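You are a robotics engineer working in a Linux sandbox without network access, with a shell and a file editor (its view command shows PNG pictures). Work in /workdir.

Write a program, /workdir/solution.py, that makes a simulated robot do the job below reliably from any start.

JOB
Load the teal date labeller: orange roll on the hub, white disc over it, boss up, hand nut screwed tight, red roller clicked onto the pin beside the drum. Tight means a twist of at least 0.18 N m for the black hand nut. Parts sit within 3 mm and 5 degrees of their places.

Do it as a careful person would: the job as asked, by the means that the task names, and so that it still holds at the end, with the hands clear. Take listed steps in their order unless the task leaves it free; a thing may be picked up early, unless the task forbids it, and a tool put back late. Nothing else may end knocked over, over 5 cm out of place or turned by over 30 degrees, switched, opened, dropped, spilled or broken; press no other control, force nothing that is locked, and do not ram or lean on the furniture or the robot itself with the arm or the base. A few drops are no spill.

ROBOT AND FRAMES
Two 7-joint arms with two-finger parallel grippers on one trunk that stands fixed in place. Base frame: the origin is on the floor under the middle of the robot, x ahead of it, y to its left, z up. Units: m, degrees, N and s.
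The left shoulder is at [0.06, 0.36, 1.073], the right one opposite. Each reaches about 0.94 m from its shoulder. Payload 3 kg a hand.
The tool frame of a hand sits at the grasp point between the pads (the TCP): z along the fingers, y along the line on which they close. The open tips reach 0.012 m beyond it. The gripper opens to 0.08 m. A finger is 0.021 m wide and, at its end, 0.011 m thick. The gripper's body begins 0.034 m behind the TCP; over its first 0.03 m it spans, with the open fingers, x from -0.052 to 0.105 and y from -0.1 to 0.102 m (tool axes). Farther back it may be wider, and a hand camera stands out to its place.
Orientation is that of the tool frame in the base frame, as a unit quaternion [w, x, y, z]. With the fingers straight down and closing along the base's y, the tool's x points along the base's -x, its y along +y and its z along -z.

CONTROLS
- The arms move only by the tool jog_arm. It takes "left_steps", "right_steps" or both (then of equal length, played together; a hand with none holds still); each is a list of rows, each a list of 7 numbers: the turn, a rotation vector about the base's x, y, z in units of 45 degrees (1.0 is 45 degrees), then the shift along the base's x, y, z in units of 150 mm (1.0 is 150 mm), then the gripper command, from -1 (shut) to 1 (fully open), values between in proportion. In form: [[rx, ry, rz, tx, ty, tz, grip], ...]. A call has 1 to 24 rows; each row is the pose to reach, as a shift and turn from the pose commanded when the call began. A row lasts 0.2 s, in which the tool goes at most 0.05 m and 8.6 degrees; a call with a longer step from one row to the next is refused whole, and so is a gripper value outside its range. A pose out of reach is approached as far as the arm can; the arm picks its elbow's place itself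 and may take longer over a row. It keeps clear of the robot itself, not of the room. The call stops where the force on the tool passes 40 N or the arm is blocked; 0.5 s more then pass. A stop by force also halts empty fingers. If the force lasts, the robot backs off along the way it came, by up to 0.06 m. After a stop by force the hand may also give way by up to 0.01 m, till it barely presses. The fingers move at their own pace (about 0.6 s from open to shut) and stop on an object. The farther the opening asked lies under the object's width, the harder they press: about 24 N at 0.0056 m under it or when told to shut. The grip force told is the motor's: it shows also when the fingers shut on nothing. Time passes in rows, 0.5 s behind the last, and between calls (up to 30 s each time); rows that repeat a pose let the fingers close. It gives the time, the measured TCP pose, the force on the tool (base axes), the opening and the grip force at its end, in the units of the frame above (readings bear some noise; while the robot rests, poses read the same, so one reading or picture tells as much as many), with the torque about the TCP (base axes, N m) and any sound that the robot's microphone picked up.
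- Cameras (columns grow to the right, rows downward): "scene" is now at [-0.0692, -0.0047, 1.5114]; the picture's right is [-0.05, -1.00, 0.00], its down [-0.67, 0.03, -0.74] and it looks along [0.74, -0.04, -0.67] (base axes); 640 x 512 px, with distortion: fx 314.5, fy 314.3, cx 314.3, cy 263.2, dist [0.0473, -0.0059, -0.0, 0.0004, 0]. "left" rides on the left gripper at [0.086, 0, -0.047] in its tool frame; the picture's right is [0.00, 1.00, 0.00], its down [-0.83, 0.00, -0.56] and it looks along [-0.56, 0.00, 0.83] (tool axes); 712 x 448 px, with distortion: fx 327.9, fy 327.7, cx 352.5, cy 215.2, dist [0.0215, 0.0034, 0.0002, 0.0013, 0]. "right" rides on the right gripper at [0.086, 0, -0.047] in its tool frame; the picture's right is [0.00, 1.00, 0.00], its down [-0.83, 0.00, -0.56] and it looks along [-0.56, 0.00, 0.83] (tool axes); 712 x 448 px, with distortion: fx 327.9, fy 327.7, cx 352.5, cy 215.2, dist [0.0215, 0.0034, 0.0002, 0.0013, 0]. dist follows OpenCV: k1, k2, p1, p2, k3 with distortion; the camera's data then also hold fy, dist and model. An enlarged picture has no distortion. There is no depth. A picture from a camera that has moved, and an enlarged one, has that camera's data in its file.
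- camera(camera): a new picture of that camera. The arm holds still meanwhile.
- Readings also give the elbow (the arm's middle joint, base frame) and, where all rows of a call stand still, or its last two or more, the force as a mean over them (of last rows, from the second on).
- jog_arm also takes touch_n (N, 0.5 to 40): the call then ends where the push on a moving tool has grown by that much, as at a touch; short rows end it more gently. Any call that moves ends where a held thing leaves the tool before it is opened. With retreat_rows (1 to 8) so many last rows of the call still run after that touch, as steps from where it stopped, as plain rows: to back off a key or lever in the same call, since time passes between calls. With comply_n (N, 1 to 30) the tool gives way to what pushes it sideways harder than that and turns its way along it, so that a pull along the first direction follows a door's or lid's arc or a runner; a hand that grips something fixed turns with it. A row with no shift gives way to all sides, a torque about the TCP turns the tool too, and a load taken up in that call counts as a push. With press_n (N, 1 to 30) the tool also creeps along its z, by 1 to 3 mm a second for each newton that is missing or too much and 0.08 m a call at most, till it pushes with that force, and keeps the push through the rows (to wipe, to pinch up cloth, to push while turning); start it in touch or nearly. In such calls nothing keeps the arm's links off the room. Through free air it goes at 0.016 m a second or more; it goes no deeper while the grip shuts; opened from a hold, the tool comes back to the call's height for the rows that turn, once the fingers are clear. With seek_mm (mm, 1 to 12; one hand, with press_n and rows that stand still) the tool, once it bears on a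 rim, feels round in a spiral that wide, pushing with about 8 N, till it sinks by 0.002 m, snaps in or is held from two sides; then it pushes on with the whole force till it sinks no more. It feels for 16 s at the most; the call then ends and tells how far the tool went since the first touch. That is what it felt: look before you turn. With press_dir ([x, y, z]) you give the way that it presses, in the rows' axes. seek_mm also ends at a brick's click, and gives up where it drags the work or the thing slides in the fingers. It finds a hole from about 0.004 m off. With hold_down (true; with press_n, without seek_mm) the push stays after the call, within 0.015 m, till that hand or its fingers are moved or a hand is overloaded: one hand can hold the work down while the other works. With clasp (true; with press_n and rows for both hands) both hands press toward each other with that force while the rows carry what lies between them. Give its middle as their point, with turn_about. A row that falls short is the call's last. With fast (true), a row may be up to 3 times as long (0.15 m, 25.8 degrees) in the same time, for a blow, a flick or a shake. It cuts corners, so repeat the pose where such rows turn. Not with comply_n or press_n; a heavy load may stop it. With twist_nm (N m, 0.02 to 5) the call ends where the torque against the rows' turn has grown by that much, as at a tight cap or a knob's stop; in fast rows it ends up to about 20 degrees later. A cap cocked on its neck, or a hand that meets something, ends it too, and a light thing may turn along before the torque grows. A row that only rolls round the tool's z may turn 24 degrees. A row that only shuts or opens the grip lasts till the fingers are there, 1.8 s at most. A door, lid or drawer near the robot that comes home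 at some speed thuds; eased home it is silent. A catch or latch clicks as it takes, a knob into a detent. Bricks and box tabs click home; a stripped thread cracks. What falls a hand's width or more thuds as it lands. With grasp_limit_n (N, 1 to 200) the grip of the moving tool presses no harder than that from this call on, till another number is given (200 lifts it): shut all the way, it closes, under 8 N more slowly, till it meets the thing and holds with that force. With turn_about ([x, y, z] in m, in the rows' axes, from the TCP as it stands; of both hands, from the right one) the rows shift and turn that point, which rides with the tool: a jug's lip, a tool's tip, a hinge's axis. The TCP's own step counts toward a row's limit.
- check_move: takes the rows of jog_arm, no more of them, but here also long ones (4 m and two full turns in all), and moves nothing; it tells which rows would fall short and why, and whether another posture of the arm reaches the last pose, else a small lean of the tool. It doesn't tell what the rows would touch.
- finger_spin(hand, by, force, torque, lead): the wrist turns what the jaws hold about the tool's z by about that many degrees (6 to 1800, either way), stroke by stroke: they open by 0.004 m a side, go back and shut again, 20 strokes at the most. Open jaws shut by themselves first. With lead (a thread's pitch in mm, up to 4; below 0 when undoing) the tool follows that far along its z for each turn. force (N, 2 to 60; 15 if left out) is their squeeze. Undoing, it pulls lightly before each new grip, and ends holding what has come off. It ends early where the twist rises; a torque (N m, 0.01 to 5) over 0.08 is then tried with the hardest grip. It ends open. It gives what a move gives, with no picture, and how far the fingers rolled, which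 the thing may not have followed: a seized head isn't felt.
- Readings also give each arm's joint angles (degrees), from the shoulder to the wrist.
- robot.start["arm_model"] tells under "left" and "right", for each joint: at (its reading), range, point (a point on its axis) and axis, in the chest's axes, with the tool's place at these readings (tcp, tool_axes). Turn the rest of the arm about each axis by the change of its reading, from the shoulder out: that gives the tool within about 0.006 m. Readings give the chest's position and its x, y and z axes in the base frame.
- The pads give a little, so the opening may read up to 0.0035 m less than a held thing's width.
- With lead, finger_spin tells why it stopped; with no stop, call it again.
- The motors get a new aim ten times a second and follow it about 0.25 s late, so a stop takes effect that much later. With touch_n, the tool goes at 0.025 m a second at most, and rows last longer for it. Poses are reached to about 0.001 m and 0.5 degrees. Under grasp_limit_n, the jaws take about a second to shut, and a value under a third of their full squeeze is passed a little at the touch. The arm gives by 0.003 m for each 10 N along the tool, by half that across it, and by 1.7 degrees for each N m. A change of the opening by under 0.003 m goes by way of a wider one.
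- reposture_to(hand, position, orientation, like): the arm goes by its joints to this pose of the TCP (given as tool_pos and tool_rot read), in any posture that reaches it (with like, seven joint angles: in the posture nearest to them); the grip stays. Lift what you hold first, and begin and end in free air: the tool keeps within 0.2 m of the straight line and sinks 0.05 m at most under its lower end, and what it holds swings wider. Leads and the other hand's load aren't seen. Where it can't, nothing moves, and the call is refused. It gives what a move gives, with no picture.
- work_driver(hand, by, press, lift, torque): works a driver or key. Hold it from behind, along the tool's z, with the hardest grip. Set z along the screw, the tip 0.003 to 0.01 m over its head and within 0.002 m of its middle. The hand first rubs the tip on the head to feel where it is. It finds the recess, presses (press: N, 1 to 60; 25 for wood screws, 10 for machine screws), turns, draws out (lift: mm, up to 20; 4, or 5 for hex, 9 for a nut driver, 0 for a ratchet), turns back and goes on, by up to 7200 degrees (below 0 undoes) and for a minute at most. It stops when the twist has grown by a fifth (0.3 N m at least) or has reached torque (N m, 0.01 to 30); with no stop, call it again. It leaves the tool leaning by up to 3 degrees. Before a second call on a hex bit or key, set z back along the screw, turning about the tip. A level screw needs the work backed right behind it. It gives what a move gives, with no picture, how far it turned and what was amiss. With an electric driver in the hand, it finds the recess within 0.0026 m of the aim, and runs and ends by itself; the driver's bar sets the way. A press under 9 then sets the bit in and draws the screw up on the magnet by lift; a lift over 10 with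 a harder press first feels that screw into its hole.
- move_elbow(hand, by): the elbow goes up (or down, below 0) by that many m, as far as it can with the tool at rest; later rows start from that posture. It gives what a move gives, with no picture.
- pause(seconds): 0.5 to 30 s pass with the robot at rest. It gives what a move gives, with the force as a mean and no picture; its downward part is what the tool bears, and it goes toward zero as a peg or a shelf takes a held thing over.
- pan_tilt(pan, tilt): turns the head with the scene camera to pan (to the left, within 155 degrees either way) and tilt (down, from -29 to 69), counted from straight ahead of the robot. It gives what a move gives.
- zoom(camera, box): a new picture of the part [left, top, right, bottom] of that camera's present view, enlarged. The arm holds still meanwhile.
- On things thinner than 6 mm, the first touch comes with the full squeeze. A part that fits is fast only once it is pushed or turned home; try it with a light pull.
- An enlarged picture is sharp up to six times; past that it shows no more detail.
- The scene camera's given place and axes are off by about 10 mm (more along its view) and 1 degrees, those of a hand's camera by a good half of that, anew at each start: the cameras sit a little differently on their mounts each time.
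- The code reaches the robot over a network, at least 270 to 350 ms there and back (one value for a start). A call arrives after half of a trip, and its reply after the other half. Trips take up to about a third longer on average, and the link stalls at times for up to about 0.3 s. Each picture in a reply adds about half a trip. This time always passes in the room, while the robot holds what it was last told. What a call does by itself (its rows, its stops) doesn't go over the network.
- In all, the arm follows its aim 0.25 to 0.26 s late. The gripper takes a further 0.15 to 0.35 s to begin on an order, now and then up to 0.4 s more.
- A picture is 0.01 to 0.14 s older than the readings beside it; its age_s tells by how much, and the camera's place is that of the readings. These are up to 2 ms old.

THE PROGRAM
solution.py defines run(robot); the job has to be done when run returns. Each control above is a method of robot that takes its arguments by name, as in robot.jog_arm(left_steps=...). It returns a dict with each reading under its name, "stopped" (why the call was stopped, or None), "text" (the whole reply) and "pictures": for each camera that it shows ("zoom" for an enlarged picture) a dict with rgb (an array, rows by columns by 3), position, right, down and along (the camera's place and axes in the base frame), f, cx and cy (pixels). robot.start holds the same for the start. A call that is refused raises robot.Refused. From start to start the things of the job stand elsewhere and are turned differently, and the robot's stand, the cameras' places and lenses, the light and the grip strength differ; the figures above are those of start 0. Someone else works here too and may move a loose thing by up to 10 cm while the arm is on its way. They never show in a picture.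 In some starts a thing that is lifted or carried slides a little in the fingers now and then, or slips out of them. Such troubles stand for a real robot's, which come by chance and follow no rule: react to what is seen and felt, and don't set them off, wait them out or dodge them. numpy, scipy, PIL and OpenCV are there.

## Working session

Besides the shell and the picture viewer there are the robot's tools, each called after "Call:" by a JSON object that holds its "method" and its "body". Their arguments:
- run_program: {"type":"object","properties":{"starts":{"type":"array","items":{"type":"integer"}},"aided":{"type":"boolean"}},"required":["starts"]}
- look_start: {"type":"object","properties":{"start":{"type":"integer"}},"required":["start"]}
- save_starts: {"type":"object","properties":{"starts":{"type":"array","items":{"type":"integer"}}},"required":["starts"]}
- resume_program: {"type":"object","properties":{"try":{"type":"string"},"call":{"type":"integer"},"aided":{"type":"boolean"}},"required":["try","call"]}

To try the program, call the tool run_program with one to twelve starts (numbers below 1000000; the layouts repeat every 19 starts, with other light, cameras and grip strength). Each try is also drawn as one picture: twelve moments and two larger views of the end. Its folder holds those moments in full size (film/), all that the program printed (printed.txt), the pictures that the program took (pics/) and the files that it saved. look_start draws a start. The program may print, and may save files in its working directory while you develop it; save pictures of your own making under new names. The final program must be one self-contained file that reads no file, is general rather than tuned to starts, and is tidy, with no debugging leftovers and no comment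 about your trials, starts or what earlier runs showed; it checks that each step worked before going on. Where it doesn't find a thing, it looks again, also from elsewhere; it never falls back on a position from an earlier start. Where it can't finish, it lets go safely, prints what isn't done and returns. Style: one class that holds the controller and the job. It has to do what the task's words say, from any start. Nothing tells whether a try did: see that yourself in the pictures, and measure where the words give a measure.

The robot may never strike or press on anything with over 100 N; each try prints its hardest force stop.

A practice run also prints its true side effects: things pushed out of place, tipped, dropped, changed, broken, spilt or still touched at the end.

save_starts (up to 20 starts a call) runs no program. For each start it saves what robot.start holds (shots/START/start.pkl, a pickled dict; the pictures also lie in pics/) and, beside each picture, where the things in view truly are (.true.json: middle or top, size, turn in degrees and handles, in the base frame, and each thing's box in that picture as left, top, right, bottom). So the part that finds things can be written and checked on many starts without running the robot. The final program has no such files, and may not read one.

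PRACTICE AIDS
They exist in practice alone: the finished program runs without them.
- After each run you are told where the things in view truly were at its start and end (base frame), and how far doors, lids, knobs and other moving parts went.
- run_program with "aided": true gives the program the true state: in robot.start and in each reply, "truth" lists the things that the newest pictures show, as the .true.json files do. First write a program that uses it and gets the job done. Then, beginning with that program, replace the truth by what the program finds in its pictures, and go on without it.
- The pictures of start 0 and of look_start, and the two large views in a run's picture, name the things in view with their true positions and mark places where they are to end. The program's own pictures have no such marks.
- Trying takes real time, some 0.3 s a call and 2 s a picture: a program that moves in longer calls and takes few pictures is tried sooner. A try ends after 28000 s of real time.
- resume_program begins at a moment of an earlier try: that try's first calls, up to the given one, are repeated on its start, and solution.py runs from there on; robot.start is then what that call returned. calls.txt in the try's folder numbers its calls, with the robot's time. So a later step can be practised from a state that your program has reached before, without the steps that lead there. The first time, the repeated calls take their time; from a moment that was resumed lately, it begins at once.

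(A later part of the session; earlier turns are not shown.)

```bash
cd /workdir; sed -n 880,1300p src/main.py
```

```text
    def calibrate(self, views, table_play):
        """Find the labeller's pose and the camera's mount that explain all these views."""
        x, y = np.mean([view.labeller[:2, 3] for view in views], axis=0)
        before = views[0].camera
        pose, share = self.fit(views, 'labeller', frame(x, y, self.table, rz=heading(views[-1].labeller)),
                               (0.02, 0.02, table_play, 0, 0, 5, 0.01, 0.01, 0.015, 1.5, 1.5, 1.5),
                               (0.018, 0.012, 0.008, 0.004, 0.002, 0.0012))
        if share < 0.7:
            raise RuntimeError('the views of the labeller do not agree')
        self.poses['labeller'], self.table = pose, pose[2, 3]
        self.corrections[views[0].hand] = self.corrections[views[0].hand] @ inv(before) @ views[0].camera

    def map_crate(self, scene, labeller_seen, views):
        """Place the crate, which the hands must keep clear of, from the head's view and then from a hand's."""
        pose = self.footprint(scene, BLUE, 0.17)
        if pose is not None:
            pose = frame(*self.poses['labeller'][:3, 3] - labeller_seen[:3, 3]) @ pose
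            pose[2, 3] = self.table
            self.poses['crate'] = self.fit(views, 'crate walls', pose, (0.02, 0.02, 0, 0, 0, 4),
                                           (0.05, 0.03, 0.015, 0.008, 0.004))[0]

    def search(self, name, only_hand=None):
        """Look over the table, from one place after another, until that thing is found."""
        middle = self.poses['labeller'][:3, 3]
        last_seen = self.poses[name][:3, 3] if name in self.poses else self.upset.get(name, middle)
        places = [((last_seen + middle) / 2, 0), (last_seen, 50), (last_seen, -50), (middle + [0, 0.18, 0], -30),
                  (middle + [0, 0.18, 0], 30), (middle + [-0.12, 0, 0], 0), (middle + [0, -0.15, 0], -30),
                  (middle + [0, -0.15, 0], 30), (middle + [0.1, 0, 0], -70), (middle + [0.1, 0, 0], 70)]
        views = []
        for point, twist in places:
            views = views[-2:] + [self.look_from_above(only_hand or self.nearest_hand(point), point, twist)]
            if name in self.take_stock(views[-1]):
                return
            pose = self.find_upset(views, name) if name in PARTS and len(views) == 3 else None
            if pose is not None:
                self.poses[name], self.upset[name] = pose, pose[:3, 3]
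                return
        raise RuntimeError(f'the {name} is not to be seen')

    def take_stock(self, view):
        """Update the places of the labeller and of the parts that stand on the table; gives the names of those seen."""
        seen = []
        if (self.follow_labeller(view)
                or self.follow_labeller(view, self.sight_labeller(view, (0.01, 0.01, 0, 0, 0, 5)))):
            seen.append('labeller')
        for name in PARTS:
            if name not in [*self.fitted, *self.upset, self.load and self.load.name]:
                pose = self.find_part(view, name)
                if pose is not None:
                    self.poses[name] = pose
                    seen.append(name)
        self.map_table(view)
        return seen

    def map_table(self, view):
        """Add to the map the smooth, light surface that reaches in between the things of the job."""
        top = cv2.GaussianBlur(self.top_view(view, 0), (0, 0), 1.2)
        smooth = (cv2.morphologyEx(top, cv2.MORPH_GRADIENT, np.ones((3, 3))).max(2) < 0.05) & (top.min(2) > 0.4)
        regions = cv2.connectedComponents(cv2.erode(smooth.astype(np.uint8), None), connectivity=4)[1]
        corners = np.vstack([apply(self.poses['labeller'], MODELS['labeller'][0].points),
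                             *(pose[:3, 3] for name, pose in self.poses.items() if name in PARTS)])
        sure = cv2.fillConvexPoly(self.bare.copy(), cv2.convexHull(
            ((corners[:, :2] - GROUND[0, 0, :2]) / CELL).astype(np.int32)), 1)
        overlaps = np.bincount(regions[(sure > 0) & (regions > 0)], minlength=1)
        if overlaps.max() > 300:
            self.bare[regions == overlaps.argmax()] = 1

    def follow_labeller(self, view, guess=None):
        """Measure the labeller anew near its known pose, or near a guess; tell whether it is there.

        Its size in the picture also corrects the view's distance from it.
        """
        known, camera = self.poses['labeller'], view.camera
        pose, share = self.fit([view], 'labeller', known if guess is None else guess,
                               (0.002, 0.002, 0, 0, 0, 1.5, 0, 0, 0.0015), (0.005, 0.0025, 0.0012))
        if share < SURE:
            view.camera = camera
            return False
        for name in self.fitted + ['labeller']:
            self.poses[name] = pose @ inv(known) @ self.poses[name]
        return True

    def find_part(self, view, name):
        """The pose of a part that stands on the table anywhere in the view and is mostly in sight, or None."""
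        best, best_share = None, SURE + (0.1 if name == 'disc' else 0.22)
        for x, y, _ in self.spots([view], name, [PARTS[name].spot[2]])[:16]:
            pose, share = self.place_part(view, name, frame(x, y, self.table), 0.008 if name == 'disc' else 0.024)
            if share > best_share and self.hidden(view, name, apply(pose, POINTS[name])).mean() < 0.4:
                best, best_share = pose, share
        return best

    def find_upset(self, views, name):
        """The pose of a part that may lie any way up, on the table or on the labeller, or None."""
        best, best_merit = None, SURE
        for pose, tilt_play in self.ways_to_lie(views, name):
            clear = [view for view in views if self.hidden(view, name, apply(pose, POINTS[name])).mean() < 0.45]
            if len(clear) < 2:
                continue
            play = (0.004, 0.004, 0.001 + tilt_play / 5000, 15 if slant(pose) % 179 > 1 else 1, tilt_play, 15)
            pose = self.fit(clear, name, pose, play, (0.004, 0.002, 0.001), frame(rz=pointing(pose)))[0]
            share = np.mean([self.fit([view], name, pose, (0.002, 0.002), (0.002, 0.001))[1] for view in clear])
            points = apply(pose, POINTS[name])
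            room = min(points[:, 2].min() - self.table, self.distance(points, [name]))
            merit = share - tilt_play / 150
            if merit > best_merit and (abs(room) < 0.004 or self.seated(name, pose)):
                best, best_merit = pose, merit
        if best is not None and name == 'roll' and slant(best) > 90:  # its two faces are alike
            return best @ frame(z=PARTS[name].height, rx=180)
        return best

    def ways_to_lie(self, views, name):
        """Rough poses that a fallen part may have, each with how far its tilt is open."""
        resting = [[(0, 0)], [(0, 180)], [(yaw, 90) for yaw in range(0, 360, 15)]]
        propped = [frame(rz=yaw) @ frame(ry=tilt) @ frame(z=-PARTS[name].spot[2]) for tilt in range(18, 170, 18)
                   for yaw in np.arange(0, 360, 22 / np.sin(np.radians(tilt)))]
        fine, coarse = np.arange(-0.016, 0.0161, 0.002), np.arange(-0.009, 0.01, 0.003)
        ways = [(self.seat(name, loose=True), 5)]
        for spot in self.spots(views, name, np.arange(0.01, 0.085, 0.008))[:8]:
            clear = [view for view in views if not self.hidden(view, name, spot[None])[0]]
            if len(clear) < 2:
                continue
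            on_labeller = self.distance(spot[None], self.poses.keys() - {'labeller'}) < 0.04
            for floor, turns in itertools.product((0, PLATE) if on_labeller else (0,), resting):
                poses = [self.laid(name, [*spot[:2], self.table + floor], *angles) for angles in turns]
                ways += [(pose, 1) for pose in self.best_scans(clear, name, poses, grid(fine, fine, [0]), 0.002, 3)]
            if on_labeller:
                poses = [frame(*spot) @ tilt for tilt in propped]
                ways += [(pose, 15) for pose in self.best_scans(clear, name, poses, grid(*[coarse] * 3), 0.003, 5)]
        return [(pose @ frame(rz=spin), play) for pose, play in ways for spin in ((0, 22) if name == 'nut' else (0,))]

    def best_scans(self, views, name, poses, shifts, step, count):
        """So many of these poses that edges follow best, each moved by its best shift."""
        scans = [self.scan(views, name, [pose], shifts, step) for pose in poses]
        return [pose for _, pose in sorted(scans, key=lambda scan: -scan[0])[:count]]

    def track(self, view, name, near, spread, height_play=0.0007):
        """The pose of a part that should be about there, or None."""
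        pose, share = self.place_part(view, name, near, spread, height_play)
        return pose if share > SURE else None

    def place_part(self, view, name, near, spread, height_play=0.0007):
        """The pose within spread of this one that best fits the view, with the share of its outline that is seen."""
        step = max(0.001, spread / 12)
        steps = np.arange(-spread, spread + step / 2, step)
        spins = (0, 11, 22, 34) if name == 'nut' else (0,)
        score, pose = self.scan([view], name, [near @ frame(rz=spin) for spin in spins], grid(steps, steps, [0]), step)
        if score < 0.3:
            return pose, 0
        return self.fit([view], name, pose, (0.003, 0.003, height_play, 0, 0, 10 * (name == 'nut')),
                        (0.003, 0.002, 0.001))

    def look_past_load(self):
        """Measure the held part and the labeller in one picture; tell whether the labeller is in its place."""
        view = self.look(self.load.hand)
        self.measure_load(view)
        if not self.follow_labeller(view):
            return False
        self.measure_load(view)
        return True

    def measure_load(self, view):
        """Measure how the held part lies in the fingers, which it may have slid in."""
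        name, tool = self.load.name, view.tool
        play, reaches = (0.002, 0.0015, 0.002, 1, 3, 10 * (name == 'nut')), (0.003, 0.002, 0.001)
        pose, share = self.fit([view], name, tool @ self.load.grip, play, reaches, tool)
        if share < 0.8:
            tilts = [tool @ frame(ry=tilt) @ self.load.grip @ frame(rz=spin) for tilt in range(-30, 31, 5)
                     for spin in ((0, 15, 30) if name == 'nut' else (0,))]
            shifts = grid(np.arange(-12, 13), [-2, 0, 2], np.arange(-8, 17)) / 1000 @ tool[:3, :3].T
            slid = self.fit([view], name, self.scan([view], name, tilts, shifts, 0.001)[1], play, reaches[1:], tool)
            if slid[1] > max(share + 0.05, SURE + 0.05):
                pose, share = slid
        if share < FAINT:
            raise RuntimeError(f'the {name} cannot be made out between the fingers')
        self.load.grip = inv(tool) @ pose

    def top_view(self, view, height):
        """The view laid out on the map's cells, as if all that it shows were at that height over the table."""
        return self.sample(view.rgb, self.project(view, apply(inv(view.camera), GROUND + [0, 0, self.table + height])))

    def spots(self, views, name, heights):
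        """Points round the labeller, at these heights, that stand out in the views as this part does; best first."""
        contrast, radius, _ = PARTS[name].spot
        circle = (lathe([(2000 * radius, 0)], sides=12)[:, :2] / CELL).round().astype(int)
        stand_out = np.zeros((len(heights), *GROUND.shape[:2]), np.float32)
        for view, (level, height) in itertools.product(views, enumerate(heights)):
            top = cv2.GaussianBlur(self.top_view(view, height) @ np.float32(contrast), (0, 0), radius / CELL / 2)
            around = [np.roll(top, shift, (0, 1)) for shift in circle]
            stand_out[level] += np.sqrt(np.maximum(top - np.sort(around, axis=0)[-4], 0)) / len(views)
        best = stand_out.max(0) * (abs(GROUND - self.poses['labeller'][:3, 3])[..., :2].max(2) < 0.42)
        peaks = (best == cv2.dilate(best, np.ones((9, 9)))) & (best > 0.22)
        points = np.c_[GROUND[peaks][:, :2], self.table + np.array(heights)[stand_out.argmax(0)[peaks]]]
        return points[np.argsort(-best[peaks])]

    def patch(self, view, colour):
        """The outline pixels of the largest nearby patch in the labeller's teal or the crate's blue, if any."""
        r, g, b = cv2.GaussianBlur(view.rgb, (0, 0), 1.0).transpose(2, 0, 1)
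        if colour is TEAL:
            mask, farthest = (g - r > 0.22 * g + 0.02) & (b > 0.7 * g) & (b < 1.15 * g), 1.0
        else:
            mask, farthest = (b - g > 0.2 * b + 0.02) & (g > 0.9 * r), 1.5
        mask = cv2.morphologyEx(mask.astype(np.uint8), cv2.MORPH_CLOSE, np.ones((5, 5), np.uint8))
        shapes = cv2.findContours(mask, cv2.RETR_EXTERNAL, cv2.CHAIN_APPROX_SIMPLE)[0]
        for shape in sorted(shapes, key=cv2.contourArea, reverse=True):
            if (cv2.contourArea(shape) > (0.04 * view.f) ** 2
                    and norm(self.on_plane(view, shape.mean(0), self.table)[0, :2]) < farthest):
                return cv2.convexHull(shape)[:, 0].astype(float)
        return None

    def footprint(self, view, colour, height):
        """The pose of the upright box of that colour and height, its long side along x, if it is in view."""
        pixels = self.patch(view, colour)
        if pixels is None:
            return None
        low, high = (self.on_plane(view, pixels, self.table + z)[:, :2].astype(np.float32) for z in (0, height))
        area, both = cv2.intersectConvexConvex(1000 * low, 1000 * high)
        if area < 2500:
            return None
        (x, y), (length, width), angle = cv2.minAreaRect(both)
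        return frame(x / 1000, y / 1000, self.table, rz=angle + 90 * (length < width))

    def sight_labeller(self, view, play):
        """The labeller's pose from its colour and outline in one view, or None."""
        rough = self.footprint(view, TEAL, PLATE)
        if rough is None:
            return None
        sight = (rough[:3, 3] - view.camera[:3, 3]) / norm(rough[:3, 3] - view.camera[:3, 3])
        fits = [self.fit([view], 'labeller', frame(*depth * sight) @ rough @ frame(rz=half), play,
                         (0.012, 0.008, 0.004, 0.002, 0.001))
                for half in (0, 180) for depth in {-play[2], 0, play[2]}]
        pose, share = max(fits, key=lambda fit: fit[1])
        return pose if share > SURE else None

    # ------------------------------------------------------------------ outlines in pictures

    @classmethod
    def as_view(cls, shot, camera, hand=None, gap=0.08, tool=None):
        """A picture, balanced so that the table is white, with the pose of its camera."""
        rgb = shot['rgb'].astype(np.float32)
        pixels = rgb[::4, ::4].reshape(-1, 3)
        grey = pixels[np.ptp(pixels, axis=1) <= 0.3 * pixels.max(1)]
        level = grey.mean(1)
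        white = np.median(grey[level >= np.median(level)], axis=0) if len(grey) else 128
        return Record(rgb=rgb / np.maximum(white, 20), f=shot['f'], centre=np.array([shot['cx'], shot['cy']]),
                      camera=camera, hand=hand, fingers=cls.fingers(gap), tool=tool, slopes={})

    @staticmethod
    def project(view, points):
        """Pixels of points given in the camera's frame."""
        return view.f * points[..., :2] / np.maximum(points[..., 2:], 1e-3) + view.centre

    @staticmethod
    def on_plane(view, pixels, height):
        """Where the rays through these pixels meet a level plane."""
        rays = np.c_[(pixels - view.centre) / view.f, np.ones(len(pixels))] @ view.camera[:3, :3].T
        return view.camera[:3, 3] + rays * (height - view.camera[2, 3]) / np.minimum(rays[:, 2:], -1e-3)

    @staticmethod
    def sample(image, pixels):
        return cv2.remap(image, pixels.astype(np.float32), None, cv2.INTER_LINEAR)

    def steps(self, view, pixels, normals, contrast, blur=0.0):
        """By how much the weighted colour drops along the normals at these pixels, and changes across them."""
        blur = 1.2 * 1.5 ** round(np.log(max(blur / 1.2, 1)) / np.log(1.5))  # few levels, for each is kept
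        if blur not in view.slopes:
            smooth = cv2.GaussianBlur(view.rgb, (0, 0), blur) * (2.5 * blur / 8)
            view.slopes[blur] = [cv2.Sobel(smooth, -1, 1, 0), cv2.Sobel(smooth, -1, 0, 1)]
        right, down = (self.sample(image, pixels) for image in view.slopes[blur])
        x, y = normals[..., :1], normals[..., 1:]
        drop, sideways = (np.where(contrast.any(-1), (slope * contrast).sum(-1), np.sqrt((slope ** 2).mean(-1)))
                          for slope in (-right * x - down * y, right * y - down * x))
        return drop, abs(sideways)

    @staticmethod
    def screened(points, eye, planes, beyond=False):
        """Which points a convex piece hides from the eye; with beyond, also those seen against it."""
        room = -(points @ planes[:, :3].T + planes[:, 3] + 0.0002)
        rate = (eye - points) @ planes[:, :3].T
        limit = room / np.where(abs(rate) < 1e-12, 1e-12, rate)
        return np.where(rate < 0, limit, -1 if beyond else 0).max(1) < np.where(rate >= 0, limit, 1).min(1)

    @staticmethod
    def fingers(gap):
        """The two fingers as convex pieces in the tool's frame."""
        tip = grid([-0.012, 0.012], [gap / 2 - 0.002, gap / 2 + 0.013], [0.013])
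        root = grid([-0.014, 0.014], [gap / 2 - 0.002, gap / 2 + 0.034], [-0.05])
        return [solid(np.vstack([tip, root]) * [1, side, 1]) for side in (1, -1)]

    def hidden(self, view, name, points):
        """Which of a thing's points lie outside the picture, or behind the fingers or another thing."""
        pixels = self.project(view, apply(inv(view.camera), points))
        hidden = ((pixels < 5) | (pixels > np.array(view.rgb.shape[1::-1]) - 6)).any(1)
        screens = [(pose, MODELS[other]) for other, pose in self.poses.items() if other != name]
        if view.hand:
            screens.append((view.tool, view.fingers))
        if self.load and self.load.hand == view.hand and self.load.name != name:
            screens.append((view.tool @ self.load.grip, MODELS[self.load.name]))
        for pose, pieces in screens:
            local, eye = apply(inv(pose), points), apply(inv(pose), view.camera[:3, 3])
            for piece in pieces:
                if piece.planes is not None:
                    hidden |= self.screened(local, eye, piece.planes)
        return hidden

    def outline(self, view, name, pose):
        """The visible edge points of a thing (in its own frame), their outward normals and contrasts."""
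        to_camera = inv(view.camera) @ pose
        eye = inv(to_camera)[:3, 3]
        edges = []
        for piece in MODELS[name]:
            if piece.contrast is None or piece.facing * (eye[2] - piece.points[0, 2]) < 0:
                continue
            seen = apply(to_camera, piece.points)
            flat = self.project(view, Rotation.align_vectors([0, 0, 1], seen.mean(0))[0].apply(seen))
            loop = cv2.convexHull(flat.astype(np.float32), returnPoints=False)[:, 0]
            loop = np.r_[loop, loop[0]]
            along = np.r_[0, np.cumsum(norm(np.diff(flat[loop], axis=0), axis=1))]
            count = int(np.clip(along[-1] / 3, 8 if piece.facing else 24, 800))
            marks = np.linspace(0, along[-1], count, endpoint=False)
            points, ahead, behind = (
                np.stack([np.interp(marks + shift, along, axis, period=along[-1]) for axis in piece.points[loop].T], 1)
                for shift in (0, 1, -1))
            tangent = self.project(view, apply(to_camera, ahead)) - self.project(view, apply(to_camera, behind))
            normals = tangent[:, ::-1] * [1, -1] / np.maximum(norm(tangent, axis=1, keepdims=True), 1e-9)
            keep = np.ones(count, bool)
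            if piece.contrast is TEAL:  # seen edge-on, the plate's sides mirror the table
                sight = np.cross(points - eye, ahead - behind)
                keep = (points[:, 2] > 0.015) | (abs(sight[:, 2]) > 0.3 * norm(sight, axis=1))
            plain = name in ('nut', 'roller') and not piece.facing  # of one colour: no edge shows against the rest
            for other in MODELS[name]:
                if other is not piece and other.planes is not None:
                    keep &= ~self.screened(points, eye, other.planes, beyond=plain)
            edges.append(np.c_[points, normals, np.tile(piece.contrast, (count, 1))][keep])
        edges = np.vstack(edges)
        edges = edges[~self.hidden(view, name, apply(pose, edges[:, :3]))]
        return edges[:, :3], edges[:, 3:5], edges[:, 5:]

    @staticmethod
    def scale(view, pose):
        """Pixels per metre at a thing's distance."""
        return view.f / max((inv(view.camera) @ pose)[2, 3], 0.08)

    def scan(self, views, name, poses, shifts, step):
        """The best of these poses, each moved by each of the shifts, with how well edges follow it."""
        best, faint = (-1.0, poses[0]), 0.015 if name == 'disc' else 0.06
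        for pose in poses:
            scores = np.zeros(len(shifts))
            for view in views:
                points, normals, contrast = (part[::2] for part in self.outline(view, name, pose))
                if len(points) >= 8:
                    pixels = self.project(view, apply(inv(view.camera), apply(pose, points) + shifts[:, None]))
                    blur = 0.6 * step * self.scale(view, poses[0])
                    drop, sideways = self.steps(view, pixels, normals, contrast, blur)
                    scores += (np.maximum(drop - sideways, 0) / np.sqrt(drop ** 2 + sideways ** 2 + faint ** 2)).mean(1)
            if scores.max() / len(views) > best[0]:
                best = (scores.max() / len(views), frame(*shifts[scores.argmax()]) @ pose)
        return best

    def match(self, view, name, pose, reach):
        """Edges of the picture within reach of the outline: its points, their normals, the edges' pixels."""
        points, normals, contrast = self.outline(view, name, pose)
        if not len(points):
            return points, normals, normals, 0
        pixels = self.project(view, apply(inv(view.camera) @ pose, points))
        span = np.ceil(max(reach * self.scale(view, pose), 1.5)) + 0.5
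        offsets = np.arange(-span, span + 0.1, 0.5)
        across = pixels[:, None] + offsets[:, None] * normals[:, None]
        drop, sideways = self.steps(view, across, normals[:, None], contrast[:, None])
        before, middle, after = drop[:, :-2], drop[:, 1:-1], drop[:, 2:]
        peaks = np.where((middle >= before) & (middle > after) & (middle > 1.5 * sideways[:, 1:-1]), middle, 0)
        chosen = np.arange(len(points)), (peaks * (1 - 0.5 * (offsets[1:-1] / span) ** 2)).argmax(1)
        bend = np.minimum(before - 2 * middle + after, -1e-9)
        offset = offsets[1:-1][chosen[1]] + 0.25 * ((before - after) / bend)[chosen]
        found = peaks[chosen] > (0.012 if name == 'disc' else 0.03)
        return points[found], normals[found], (pixels + offset[:, None] * normals)[found], len(points)

    def fit(self, views, name, pose, play, reaches, axes=np.eye(4)):
        """Refine a pose until its outline lies on the pictures' edges; also gives the share that does.

        play: how far it may shift along and turn about the given axes; six more values free
        the mount of the views' camera as well.
        """
        play = np.r_[play, np.zeros(12 - len(play))]
        free = np.flatnonzero(play)
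        pivot = frame(*pose[:3, 3]) @ frame(0, 0, 0, *turn(np.eye(4), axes))
        cameras = [view.camera for view in views]
        change = np.zeros(12)

        def placed(change):
            return pivot @ frame(*change[:6]) @ inv(pivot) @ pose

        def misses(change):
            thing, mount = placed(change), frame(*change[6:])
            return np.concatenate([
                ((self.project(view, apply(inv(camera @ mount) @ thing, points)) - pixels) * normals).sum(1)
                for view, camera, (points, normals, pixels, _) in zip(views, cameras, matches)])

        for reach in reaches:
            matches = [self.match(view, name, placed(change), reach) for view in views]
            soft = max(0.6, reach * self.scale(views[0], pose) / 5)
            for _ in range(4):
                miss = misses(change)
                rates = np.stack([misses(change + 1e-3 * play * (np.arange(12) == k)) - miss for k in free], 1) / 1e-3
                weighted = rates.T / (soft ** 2 + miss ** 2) / 10
                change[free] -= play[free] * np.linalg.solve(weighted @ rates + np.eye(len(free)),
                                                             weighted @ miss + change[free] / play[free])
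            for view, camera in zip(views, cameras):
                view.camera = camera @ frame(*change[6:])
        close = abs(misses(change)) < max(1.2, 0.0006 * self.scale(views[0], pose))
        return placed(change), close.sum() / max(sum(match[3] for match in matches), 24 * len(views))


def run(robot):
    LabellerJob(robot).run()
```

```bash
cd /workdir; cp src/main.py solution.py; python3 -m pyflakes solution.py 2>&1 | head; grep -n "open(\|truth\|pickle\|imwrite\|\.save" solution.py; df -h . | tail -1
```

```text
python3.13: No module named pyflakes
/dev/vda        252G  3.5G   78G   5% /
```

Call:
{"method": "run_program", "body": {"starts": [110,111,112,113,114,115,116,117,118,119]}}

```text
start 110: the program ran to its end; ended at 556 s after 294 calls; force stops 0; side effects: none; picture: runs/028_start110/film.png
truly, at the start (base frame, m): date labeller middle [0.606, -0.152, 0.887], turned -100.0 degrees; orange label roll middle [0.526, 0.072, 0.861], turned 53.0 degrees; white guide disc middle [0.619, 0.062, 0.858], turned 99.0 degrees; black hand nut middle [0.471, -0.146, 0.858], turned 124.0 degrees; red ink roller middle [0.72, -0.25, 0.87], turned 73.0 degrees; bench scale tare button middle [0.739, 0.175, 0.869], slid to -0.0 (shut 0.0, open 0.002); scale power switch middle [0.739, 0.288, 0.872], turned to -9.0 degrees (shut -9.0, open 9.0); bench scale middle [0.825, 0.23, 0.859], turned -90.0 degrees; goods-in card middle [0.805, 0.045, 0.85], turned -87.0 degrees
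truly, at the end (base frame, m): date labeller middle [0.606, -0.152, 0.887], turned -100.0 degrees; orange label roll middle [0.614, -0.108, 0.885], turned 42.0 degrees; white guide disc middle [0.615, -0.107, 0.904], turned 81.0 degrees; black hand nut middle [0.614, -0.108, 0.921], turned 105.0 degrees; red ink roller middle [0.622, -0.191, 0.894], turned 90.0 degrees
truly, parts that move: bench scale tare button slides from 0 (shut) to 2 (open) mm: -0 at the start, -0 to -0 on the way, -0 at the end; scale power switch turns from -9 (shut) to 9 (open) degrees: -9 at the start, -9 to -9 on the way, -9 at the end; ink pad lid turns from 0 (shut) to 175 (open) degrees: -0 at the start, -0 to -0 on the way, -0 at the end; print key slides from 0 (shut) to 3 (open) mm: -0 at the start, -0 to -0 on the way, -0 at the end
Done: survey the table.
The roll has not gone home; lifting it again.
Done: put the roll on the hub.
Trying to put the disc over the roll: the disc is no longer where it was.
Done: put the disc over the roll.
Done: put the nut on the stud.
Done: screw the nut tight.
Done: click the roller onto its pin.
Done: clear the hands.
The labeller is loaded.

start 111: the program ran to its end; ended at 451 s after 241 calls; force stops 0; side effects: none; picture: runs/028_start111/film.png
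truly, at the start (base frame, m): date labeller middle [0.68, 0.016, 0.887], turned -92.0 degrees; orange label roll middle [0.658, 0.271, 0.861], turned 70.0 degrees; white guide disc middle [0.717, 0.172, 0.858], turned 144.0 degrees; black hand nut middle [0.576, -0.032, 0.858], turned 173.0 degrees; red ink roller middle [0.78, -0.04, 0.87], turned 55.0 degrees
truly, at the end (base frame, m): date labeller middle [0.681, 0.016, 0.887], turned -92.0 degrees; orange label roll middle [0.682, 0.062, 0.885], turned 53.0 degrees; white guide disc middle [0.682, 0.061, 0.904], turned 95.0 degrees; black hand nut middle [0.682, 0.061, 0.921], turned 137.0 degrees; red ink roller middle [0.701, -0.02, 0.894], turned 58.0 degrees
truly, parts that move: bench scale tare button slides from 0 (shut) to 2 (open) mm: -0 at the start, -0 to -0 on the way, -0 at the end; scale power switch turns from -9 (shut) to 9 (open) degrees: -9 at the start, -9 to -9 on the way, -9 at the end; ink pad lid turns from 0 (shut) to 175 (open) degrees: -0 at the start, -0 to -0 on the way, -0 at the end
Done: survey the table.
Done: put the roll on the hub.
Done: put the disc over the roll.
Done: put the nut on the stud.
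Done: screw the nut tight.
Done: click the roller onto its pin.
Done: clear the hands.
The labeller is loaded.

start 112: the program ran to its end; ended at 468 s after 255 calls; force stops 0; side effects: none; picture: runs/028_start112/film.png
truly, at the start (base frame, m): date labeller middle [0.672, 0.041, 0.887], turned 92.0 degrees; orange label roll middle [0.671, 0.261, 0.861], turned -149.0 degrees; white guide disc middle [0.811, 0.043, 0.858], turned 121.0 degrees; black hand nut middle [0.635, -0.13, 0.858], turned -58.0 degrees; red ink roller middle [0.71, -0.144, 0.87], turned -135.0 degrees; bench scale tare button middle [0.839, 0.325, 0.869], slid to -0.0 (shut 0.0, open 0.002)
truly, at the end (base frame, m): date labeller middle [0.671, 0.041, 0.887], turned 91.0 degrees; orange label roll middle [0.672, -0.005, 0.885], turned -172.0 degrees; white guide disc middle [0.672, -0.004, 0.904], turned 82.0 degrees; black hand nut middle [0.672, -0.004, 0.921], turned -74.0 degrees; red ink roller middle [0.648, 0.076, 0.894], turned -116.0 degrees
truly, parts that move: bench scale tare button slides from 0 (shut) to 2 (open) mm: -0 at the start, -0 to -0 on the way, -0 at the end; scale power switch turns from -9 (shut) to 9 (open) degrees: -9 at the start, -9 to -9 on the way, -9 at the end; ink pad lid turns from 0 (shut) to 175 (open) degrees: -0 at the start, -0 to -0 on the way, -0 at the end
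Done: survey the table.
Done: put the roll on the hub.
Done: put the disc over the roll.
Done: put the nut on the stud.
Done: screw the nut tight.
Done: click the roller onto its pin.
Done: clear the hands.
The labeller is loaded.

start 113: the program ran to its end; ended at 506 s after 283 calls; force stops 0; side effects: none; picture: runs/028_start113/film.png
truly, at the start (base frame, m): date labeller middle [0.739, -0.025, 0.887], turned 28.0 degrees; orange label roll middle [0.666, 0.205, 0.861], turned 53.0 degrees; white guide disc middle [0.834, 0.175, 0.858], turned -177.0 degrees; black hand nut middle [0.791, -0.186, 0.858], turned 161.0 degrees; red ink roller middle [0.855, -0.185, 0.87], turned 128.0 degrees
truly, at the end (base frame, m): date labeller middle [0.739, -0.025, 0.887], turned 28.0 degrees; orange label roll middle [0.7, -0.047, 0.885], turned 35.0 degrees; white guide disc middle [0.699, -0.047, 0.904], turned 165.0 degrees; black hand nut middle [0.699, -0.046, 0.921], turned 155.0 degrees; red ink roller middle [0.76, 0.011, 0.894], turned 143.0 degrees
truly, parts that move: bench scale tare button slides from 0 (shut) to 2 (open) mm: -0 at the start, -0 to -0 on the way, -0 at the end; scale power switch turns from -9 (shut) to 9 (open) degrees: -9 at the start, -9 to -9 on the way, -9 at the end; ink pad lid turns from 0 (shut) to 175 (open) degrees: -0 at the start, -0 to -0 on the way, -0 at the end; print key slides from 0 (shut) to 3 (open) mm: -0 at the start, -0 to -0 on the way, -0 at the end; printer lid latch slides from 0 (shut) to 7 (open) mm: -0 at the start, -0 to -0 on the way, -0 at the end; printer power switch turns from -9 (shut) to 9 (open) degrees: -9 at the start, -9 to -9 on the way, -9 at the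 end
Done: survey the table.
The roll has not gone home; lifting it again.
The roll has not gone home; lifting it again.
Done: put the roll on the hub.
Done: put the disc over the roll.
Done: put the nut on the stud.
Done: screw the nut tight.
Done: click the roller onto its pin.
Done: clear the hands.
The labeller is loaded.

start 114: the program ran to its end; ended at 544 s after 260 calls; force stops 0; side effects: none; picture: runs/028_start114/film.png
truly, at the start (base frame, m): date labeller middle [0.634, -0.038, 0.887], turned 14.0 degrees; orange label roll middle [0.583, 0.153, 0.861], turned 45.0 degrees; white guide disc middle [0.704, 0.151, 0.858], turned -52.0 degrees; black hand nut middle [0.658, -0.21, 0.858], turned 68.0 degrees; red ink roller middle [0.721, -0.152, 0.87], turned -10.0 degrees; bench scale tare button middle [0.789, 0.275, 0.869], slid to -0.0 (shut 0.0, open 0.002); scale power switch middle [0.789, 0.388, 0.872], turned to -9.0 degrees (shut -9.0, open 9.0); goods-in card middle [0.855, 0.145, 0.85], turned -87.0 degrees; bench scale middle [0.875, 0.33, 0.859], turned -90.0 degrees
truly, at the end (base frame, m): date labeller middle [0.634, -0.038, 0.887], turned 14.0 degrees; orange label roll middle [0.591, -0.049, 0.885], turned 23.0 degrees; white guide disc middle [0.591, -0.05, 0.904], turned -76.0 degrees; black hand nut middle [0.591, -0.049, 0.921], turned 61.0 degrees; red ink roller middle [0.664, -0.008, 0.894], turned 3.0 degrees
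truly, parts that move: bench scale tare button slides from 0 (shut) to 2 (open) mm: -0 at the start, -0 to -0 on the way, -0 at the end; scale power switch turns from -9 (shut) to 9 (open) degrees: -9 at the start, -9 to -9 on the way, -9 at the end; ink pad lid turns from 0 (shut) to 175 (open) degrees: -0 at the start, -0 to -0 on the way, -0 at the end; print key slides from 0 (shut) to 3 (open) mm: -0 at the start, -0 to -0 on the way, -0 at the end; printer lid latch slides from 0 (shut) to 7 (open) mm: -0 at the start, -0 to -0 on the way, -0 at the end; printer power switch turns from -9 (shut) to 9 (open) degrees: -9 at the start, -9 to -9 on the way, -9 at the end
Done: survey the table.
Trying to put the roll on the hub: the roll slipped out of the fingers.
Done: put the roll on the hub.
Trying to put the disc over the roll: the disc is no longer where it was.
Done: put the disc over the roll.
Done: put the nut on the stud.
Done: screw the nut tight.
Done: click the roller onto its pin.
Done: clear the hands.
The labeller is loaded.

start 115: the program ran to its end; ended at 523 s after 256 calls; force stops 0; side effects: none; picture: runs/028_start115/film.png
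truly, at the start (base frame, m): date labeller middle [0.605, -0.1, 0.887], turned -93.0 degrees; orange label roll middle [0.532, 0.089, 0.861], turned 68.0 degrees; white guide disc middle [0.662, 0.08, 0.858], turned -30.0 degrees; black hand nut middle [0.543, -0.262, 0.858], turned -119.0 degrees; red ink roller middle [0.74, -0.176, 0.87], turned -135.0 degrees; bench scale tare button middle [0.739, 0.175, 0.869], slid to -0.0 (shut 0.0, open 0.002); scale power switch middle [0.739, 0.288, 0.872], turned to -9.0 degrees (shut -9.0, open 9.0); bench scale middle [0.825, 0.23, 0.859], turned -90.0 degrees; goods-in card middle [0.805, 0.045, 0.85], turned -87.0 degrees
truly, at the end (base frame, m): date labeller middle [0.604, -0.098, 0.887], turned -92.0 degrees; orange label roll middle [0.606, -0.054, 0.885], turned 61.0 degrees; white guide disc middle [0.605, -0.053, 0.904], turned -43.0 degrees; black hand nut middle [0.606, -0.053, 0.921], turned -154.0 degrees; red ink roller middle [0.625, -0.135, 0.894], turned -113.0 degrees
truly, parts that move: bench scale tare button slides from 0 (shut) to 2 (open) mm: -0 at the start, -0 to -0 on the way, -0 at the end; scale power switch turns from -9 (shut) to 9 (open) degrees: -9 at the start, -9 to -9 on the way, -9 at the end; ink pad lid turns from 0 (shut) to 175 (open) degrees: -0 at the start, -0 to -0 on the way, -0 at the end; print key slides from 0 (shut) to 3 (open) mm: -0 at the start, -0 to -0 on the way, -0 at the end; printer lid latch slides from 0 (shut) to 7 (open) mm: -0 at the start, -0 to -0 on the way, -0 at the end; printer power switch turns from -9 (shut) to 9 (open) degrees: -9 at the start, -9 to -9 on the way, -9 at the end
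Done: survey the table.
Done: put the roll on the hub.
Trying to put the disc over the roll: the disc is no longer where it was.
Done: put the disc over the roll.
Done: put the nut on the stud.
Done: screw the nut tight.
Done: click the roller onto its pin.
Done: clear the hands.
The labeller is loaded.

start 116: the program ran to its end; ended at 512 s after 271 calls; force stops 0; side effects: none; picture: runs/028_start116/film.png
truly, at the start (base frame, m): date labeller middle [0.623, 0.033, 0.887], turned -101.0 degrees; orange label roll middle [0.583, 0.244, 0.861], turned -98.0 degrees; white guide disc middle [0.712, 0.24, 0.858], turned 68.0 degrees; black hand nut middle [0.606, -0.128, 0.858], turned 84.0 degrees; red ink roller middle [0.717, -0.117, 0.87], turned 125.0 degrees; bench scale tare button middle [0.789, 0.325, 0.869], slid to -0.0 (shut 0.0, open 0.002)
truly, at the end (base frame, m): date labeller middle [0.623, 0.034, 0.887], turned -101.0 degrees; orange label roll middle [0.631, 0.077, 0.885], turned -112.0 degrees; white guide disc middle [0.631, 0.077, 0.904], turned 44.0 degrees; black hand nut middle [0.631, 0.078, 0.921], turned 78.0 degrees; red ink roller middle [0.637, -0.006, 0.894], turned 136.0 degrees
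truly, parts that move: bench scale tare button slides from 0 (shut) to 2 (open) mm: -0 at the start, -0 to -0 on the way, -0 at the end; scale power switch turns from -9 (shut) to 9 (open) degrees: -9 at the start, -9 to -9 on the way, -9 at the end; ink pad lid turns from 0 (shut) to 175 (open) degrees: -0 at the start, -0 to -0 on the way, -0 at the end; print key slides from 0 (shut) to 3 (open) mm: -0 at the start, -0 to -0 on the way, -0 at the end; printer lid latch slides from 0 (shut) to 7 (open) mm: -0 at the start, -0 to -0 on the way, -0 at the end; printer power switch turns from -9 (shut) to 9 (open) degrees: -9 at the start, -9 to -9 on the way, -9 at the end
Done: survey the table.
Done: put the roll on the hub.
Trying to put the disc over the roll: the disc is no longer where it was.
Done: put the disc over the roll.
Done: put the nut on the stud.
Done: screw the nut tight.
Done: click the roller onto its pin.
Done: clear the hands.
The labeller is loaded.

start 117: the program ran to its end; ended at 538 s after 275 calls; force stops 0; side effects: none; picture: runs/028_start117/film.png
truly, at the start (base frame, m): date labeller middle [0.693, -0.006, 0.887], turned -87.0 degrees; orange label roll middle [0.703, 0.231, 0.861], turned -132.0 degrees; white guide disc middle [0.802, 0.165, 0.858], turned 104.0 degrees; black hand nut middle [0.591, -0.04, 0.858], turned 154.0 degrees; red ink roller middle [0.827, 0.047, 0.87], turned -63.0 degrees; bench scale tare button middle [0.839, 0.325, 0.869], slid to -0.0 (shut 0.0, open 0.002); scale power switch middle [0.839, 0.438, 0.872], turned to -9.0 degrees (shut -9.0, open 9.0); goods-in card middle [0.891, 0.212, 0.85], turned -84.0 degrees; bench scale middle [0.925, 0.38, 0.859], turned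 -90.0 degrees
truly, at the end (base frame, m): date labeller middle [0.693, -0.005, 0.887], turned -87.0 degrees; orange label roll middle [0.69, 0.039, 0.885], turned -130.0 degrees; white guide disc middle [0.69, 0.039, 0.904], turned 92.0 degrees; black hand nut middle [0.69, 0.039, 0.921], turned 121.0 degrees; red ink roller middle [0.717, -0.04, 0.894], turned -81.0 degrees
truly, parts that move: bench scale tare button slides from 0 (shut) to 2 (open) mm: -0 at the start, -0 to -0 on the way, -0 at the end; scale power switch turns from -9 (shut) to 9 (open) degrees: -9 at the start, -9 to -9 on the way, -9 at the end; ink pad lid turns from 0 (shut) to 175 (open) degrees: -0 at the start, -0 to -0 on the way, -0 at the end; print key slides from 0 (shut) to 3 (open) mm: -0 at the start, -0 to -0 on the way, -0 at the end; printer lid latch slides from 0 (shut) to 7 (open) mm: -0 at the start, -0 to -0 on the way, -0 at the end; printer power switch turns from -9 (shut) to 9 (open) degrees: -9 at the start, -9 to -9 on the way, -9 at the end
Done: survey the table.
Trying to put the roll on the hub: the roll slipped out of the fingers.
Done: put the roll on the hub.
Done: put the disc over the roll.
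Done: put the nut on the stud.
Done: screw the nut tight.
Done: click the roller onto its pin.
Done: clear the hands.
The labeller is loaded.

start 118: the program ran to its end; ended at 471 s after 233 calls; force stops 0; side effects: none; picture: runs/028_start118/film.png
truly, at the start (base frame, m): date labeller middle [0.635, -0.027, 0.887], turned -89.0 degrees; orange label roll middle [0.547, 0.123, 0.861], turned 72.0 degrees; white guide disc middle [0.649, 0.178, 0.858], turned -104.0 degrees; black hand nut middle [0.54, -0.078, 0.858], turned 167.0 degrees; red ink roller middle [0.615, -0.166, 0.87], turned -17.0 degrees; bench scale tare button middle [0.789, 0.275, 0.869], slid to -0.0 (shut 0.0, open 0.002)
truly, at the end (base frame, m): date labeller middle [0.634, -0.027, 0.887], turned -89.0 degrees; orange label roll middle [0.634, 0.018, 0.885], turned 68.0 degrees; white guide disc middle [0.633, 0.018, 0.904], turned -117.0 degrees; black hand nut middle [0.634, 0.018, 0.921], turned 172.0 degrees; red ink roller middle [0.657, -0.063, 0.894], turned -10.0 degrees
truly, parts that move: bench scale tare button slides from 0 (shut) to 2 (open) mm: -0 at the start, -0 to -0 on the way, -0 at the end; ink pad lid turns from 0 (shut) to 175 (open) degrees: -0 at the start, -0 to -0 on the way, -0 at the end; scale power switch turns from -9 (shut) to 9 (open) degrees: -9 at the start, -9 to -9 on the way, -9 at the end
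Done: survey the table.
Done: put the roll on the hub.
Done: put the disc over the roll.
Done: put the nut on the stud.
Done: screw the nut tight.
Done: click the roller onto its pin.
Done: clear the hands.
The labeller is loaded.

start 119: the program ran to its end; ended at 757 s after 400 calls; force stops 0; side effects: none; picture: runs/028_start119/film.png
truly, at the start (base frame, m): date labeller middle [0.791, -0.121, 0.887], turned 139.0 degrees; orange label roll middle [0.677, 0.087, 0.861], turned 53.0 degrees; white guide disc middle [0.803, 0.121, 0.858], turned -170.0 degrees; black hand nut middle [0.632, -0.233, 0.858], turned 59.0 degrees; red ink roller middle [0.749, -0.261, 0.87], turned 41.0 degrees; bench scale tare button middle [0.889, 0.225, 0.869], slid to -0.0 (shut 0.0, open 0.002)
truly, at the end (base frame, m): date labeller middle [0.791, -0.122, 0.887], turned 138.0 degrees; orange label roll middle [0.824, -0.151, 0.885], turned 76.0 degrees; white guide disc middle [0.824, -0.151, 0.904], turned 153.0 degrees; black hand nut middle [0.825, -0.152, 0.921], turned 39.0 degrees; red ink roller middle [0.749, -0.114, 0.894], turned 52.0 degrees
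truly, parts that move: bench scale tare button slides from 0 (shut) to 2 (open) mm: -0 at the start, -0 to -0 on the way, -0 at the end; ink pad lid turns from 0 (shut) to 175 (open) degrees: -0 at the start, -0 to -0 on the way, -0 at the end; scale power switch turns from -9 (shut) to 9 (open) degrees: -9 at the start, -9 to -9 on the way, -9 at the end; print key slides from 0 (shut) to 3 (open) mm: -0 at the start, -0 to -0 on the way, -0 at the end; printer power switch turns from -9 (shut) to 9 (open) degrees: -9 at the start, -9 to -9 on the way, -9 at the end; printer lid latch slides from 0 (shut) to 7 (open) mm: -0 at the start, -0 to -0 on the way, -0 at the end
Done: survey the table.
Trying to put the roll on the hub: the roll slipped out of the fingers.
Done: put the roll on the hub.
Done: put the disc over the roll.
Done: put the nut on the stud.
Done: screw the nut tight.
Done: click the roller onto its pin.
Done: clear the hands.
The labeller is loaded.
```

View /workdir/runs/028_start119/film.png

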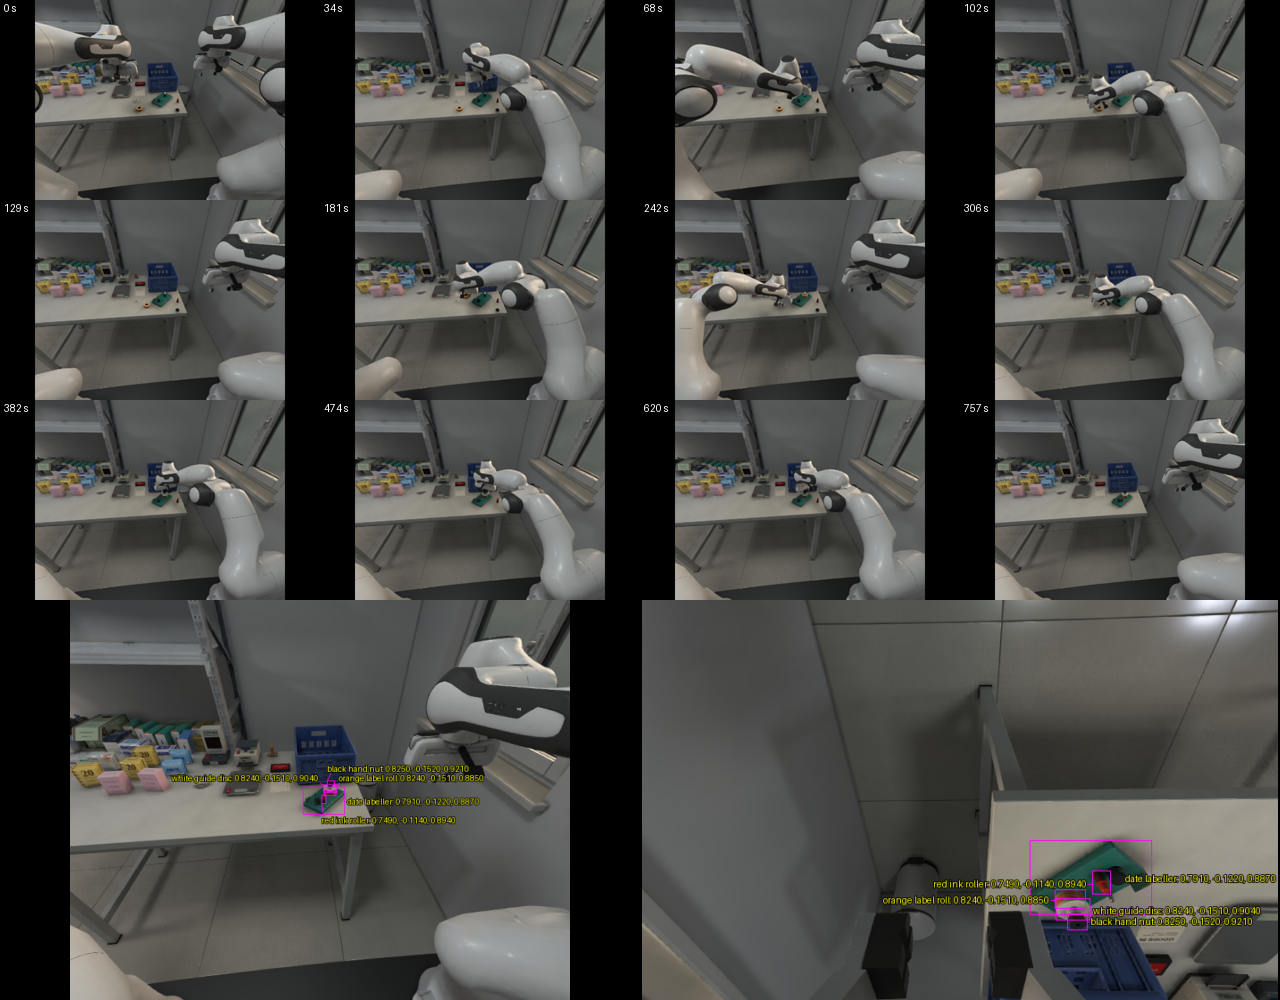

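```bash
cd /workdir; ls runs/028_start119 runs/028_start119/film; ls runs/028_start119/pics | tail -8; head -c 1500 runs/028_start119/calls.txt; echo ...; tail -n 60 runs/028_start119/calls.txt | cut -c1-260
```

```text
runs/028_start119:
calls.txt
film
film.png
pics
printed.txt
solution.py

runs/028_start119/film:
00_0s.png
01_34s.png
02_68s.png
03_102s.png
04_129s.png
05_181s.png
06_242s.png
07_306s.png
08_382s.png
09_474s.png
10_620s.png
11_757s.png
436_zoom.json
436_zoom.png
438_zoom.json
438_zoom.png
441_zoom.json
441_zoom.png
444_zoom.json
444_zoom.png
1 3.2 s jog_arm
2 5.9 s jog_arm
3 6.2 s zoom
4 10.4 s jog_arm
5 10.8 s zoom
6 15.4 s jog_arm
7 15.8 s zoom
8 20.1 s jog_arm
9 20.4 s zoom
10 24.6 s jog_arm
11 24.9 s zoom
12 29.4 s jog_arm
13 29.7 s zoom
14 33.8 s jog_arm
15 35.8 s jog_arm
16 37.5 s jog_arm
17 38.7 s jog_arm
18 39.9 s jog_arm
19 43.0 s jog_arm
20 44.7 s jog_arm
21 46.5 s jog_arm
22 47.0 s zoom
23 49.1 s jog_arm
24 53.2 s jog_arm
25 58.7 s jog_arm
26 59.1 s zoom
27 62.8 s jog_arm
28 63.1 s zoom
29 68.0 s jog_arm
30 68.5 s zoom
31 72.7 s jog_arm
32 73.0 s zoom
33 77.1 s jog_arm
34 77.5 s zoom
35 83.0 s jog_arm
36 86.0 s jog_arm
37 86.4 s zoom
38 95.6 s jog_arm
39 97.9 s jog_arm
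40 99.6 s jog_arm
41 100.0 s zoom
42 101.7 s jog_arm
43 102.9 s jog_arm
44 104.5 s jog_arm
45 104.8 s zoom
46 107.2 s jog_arm
47 108.4 s jog_arm
48 110.4 s jog_arm
49 113.4 s jog_arm
50 115.0 s jog_arm
51 116.7 s jog_arm
52 118.6 s jog_arm
53 120.2 s jog_arm
54 121.8 s jog_arm
55 122.2 s zoom
56 127.5 s jog_arm
57 128.6 s jog_arm
58 133.0 s jog_arm
59 133.3 s zoom
60 139.1 s jog_arm
61 139.5 s zoom
62 161.4 s jog_arm
63 163.3 s jog_arm
64 167.1 s jog_arm
65 168.9 s jog_arm
66 169.3 s zoom
67 171.0 s jog_arm
68 172.7 s jog_arm
69 173.0 s zoom
70 175.5 s jog_arm
71 176.6 s jog_arm
72 178.6 s jog_arm
73 180.9 s jog_arm
74 183.9 s jog_arm
75 185.2 s jog_arm
76 185.5 s zoom
77 187.3 s jog_arm
78 187.7 s zoom
79 189.2 s jog_arm
80 189.6 s zoom
81 193.4 s jog_arm
82 197.7 s jog_arm
83 198.1 s zoom
84 200.4 s jog_arm
85 202.1 s jog_arm
86 202.5 ...
341 666.3 s jog_arm
342 667.4 s jog_arm
343 668.4 s jog_arm
344 669.6 s jog_arm
345 671.4 s jog_arm
346 673.5 s jog_arm
347 675.1 s jog_arm
348 676.8 s jog_arm
349 679.0 s jog_arm
350 681.1 s jog_arm
351 682.8 s jog_arm
352 684.6 s jog_arm
353 686.6 s jog_arm
354 688.7 s jog_arm
355 689.8 s jog_arm
356 690.9 s jog_arm
357 692.0 s jog_arm
358 693.5 s jog_arm
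359 695.2 s jog_arm
360 696.2 s jog_arm
361 698.4 s jog_arm
362 699.7 s jog_arm
363 700.8 s jog_arm
364 701.8 s jog_arm
365 703.0 s jog_arm
366 704.7 s jog_arm
367 706.3 s jog_arm
368 706.8 s zoom
369 709.0 s jog_arm
370 710.5 s jog_arm
371 713.4 s jog_arm
372 713.8 s zoom
373 717.7 s jog_arm
374 719.3 s jog_arm
375 720.9 s jog_arm
376 721.3 s zoom
377 723.1 s jog_arm
378 724.2 s jog_arm
379 725.8 s jog_arm
380 726.2 s zoom
381 727.5 s jog_arm
382 729.2 s jog_arm
383 730.4 s jog_arm
384 732.3 s jog_arm
385 733.9 s jog_arm
386 735.2 s jog_arm
387 737.1 s jog_arm
388 737.5 s zoom
389 738.9 s jog_arm
390 739.3 s zoom
391 740.7 s jog_arm
392 741.1 s zoom
393 743.9 s jog_arm
394 746.1 s jog_arm
395 746.4 s zoom
396 748.6 s jog_arm
397 750.4 s jog_arm
398 750.7 s zoom
399 752.6 s jog_arm
400 756.7 s jog_arm
```

```bash
cd /workdir; cat > tmp/last.py <<'E'
import sys,glob,cv2,numpy as np
ims=[]
for d in sorted(glob.glob(f'runs/{sys.argv[1]}_start*')):
    f=sorted(glob.glob(d+'/pics/*_zoom.png'),key=lambda p:int(p.split('/')[-1].split('_')[0]))[-1]
    im=cv2.imread(f); im=cv2.resize(im,(534,336),interpolation=cv2.INTER_AREA)
    cv2.putText(im,d.split('_')[-1],(5,20),0,0.7,(0,255,255),2); ims.append(im)
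while len(ims)%3: ims.append(np.zeros_like(ims[0]))
cv2.imwrite('tmp/m.png',np.vstack([np.hstack(ims[i:i+3]) for i in range(0,len(ims),3)]))
E
python3 tmp/last.py 028
```

```text
(no output)
```

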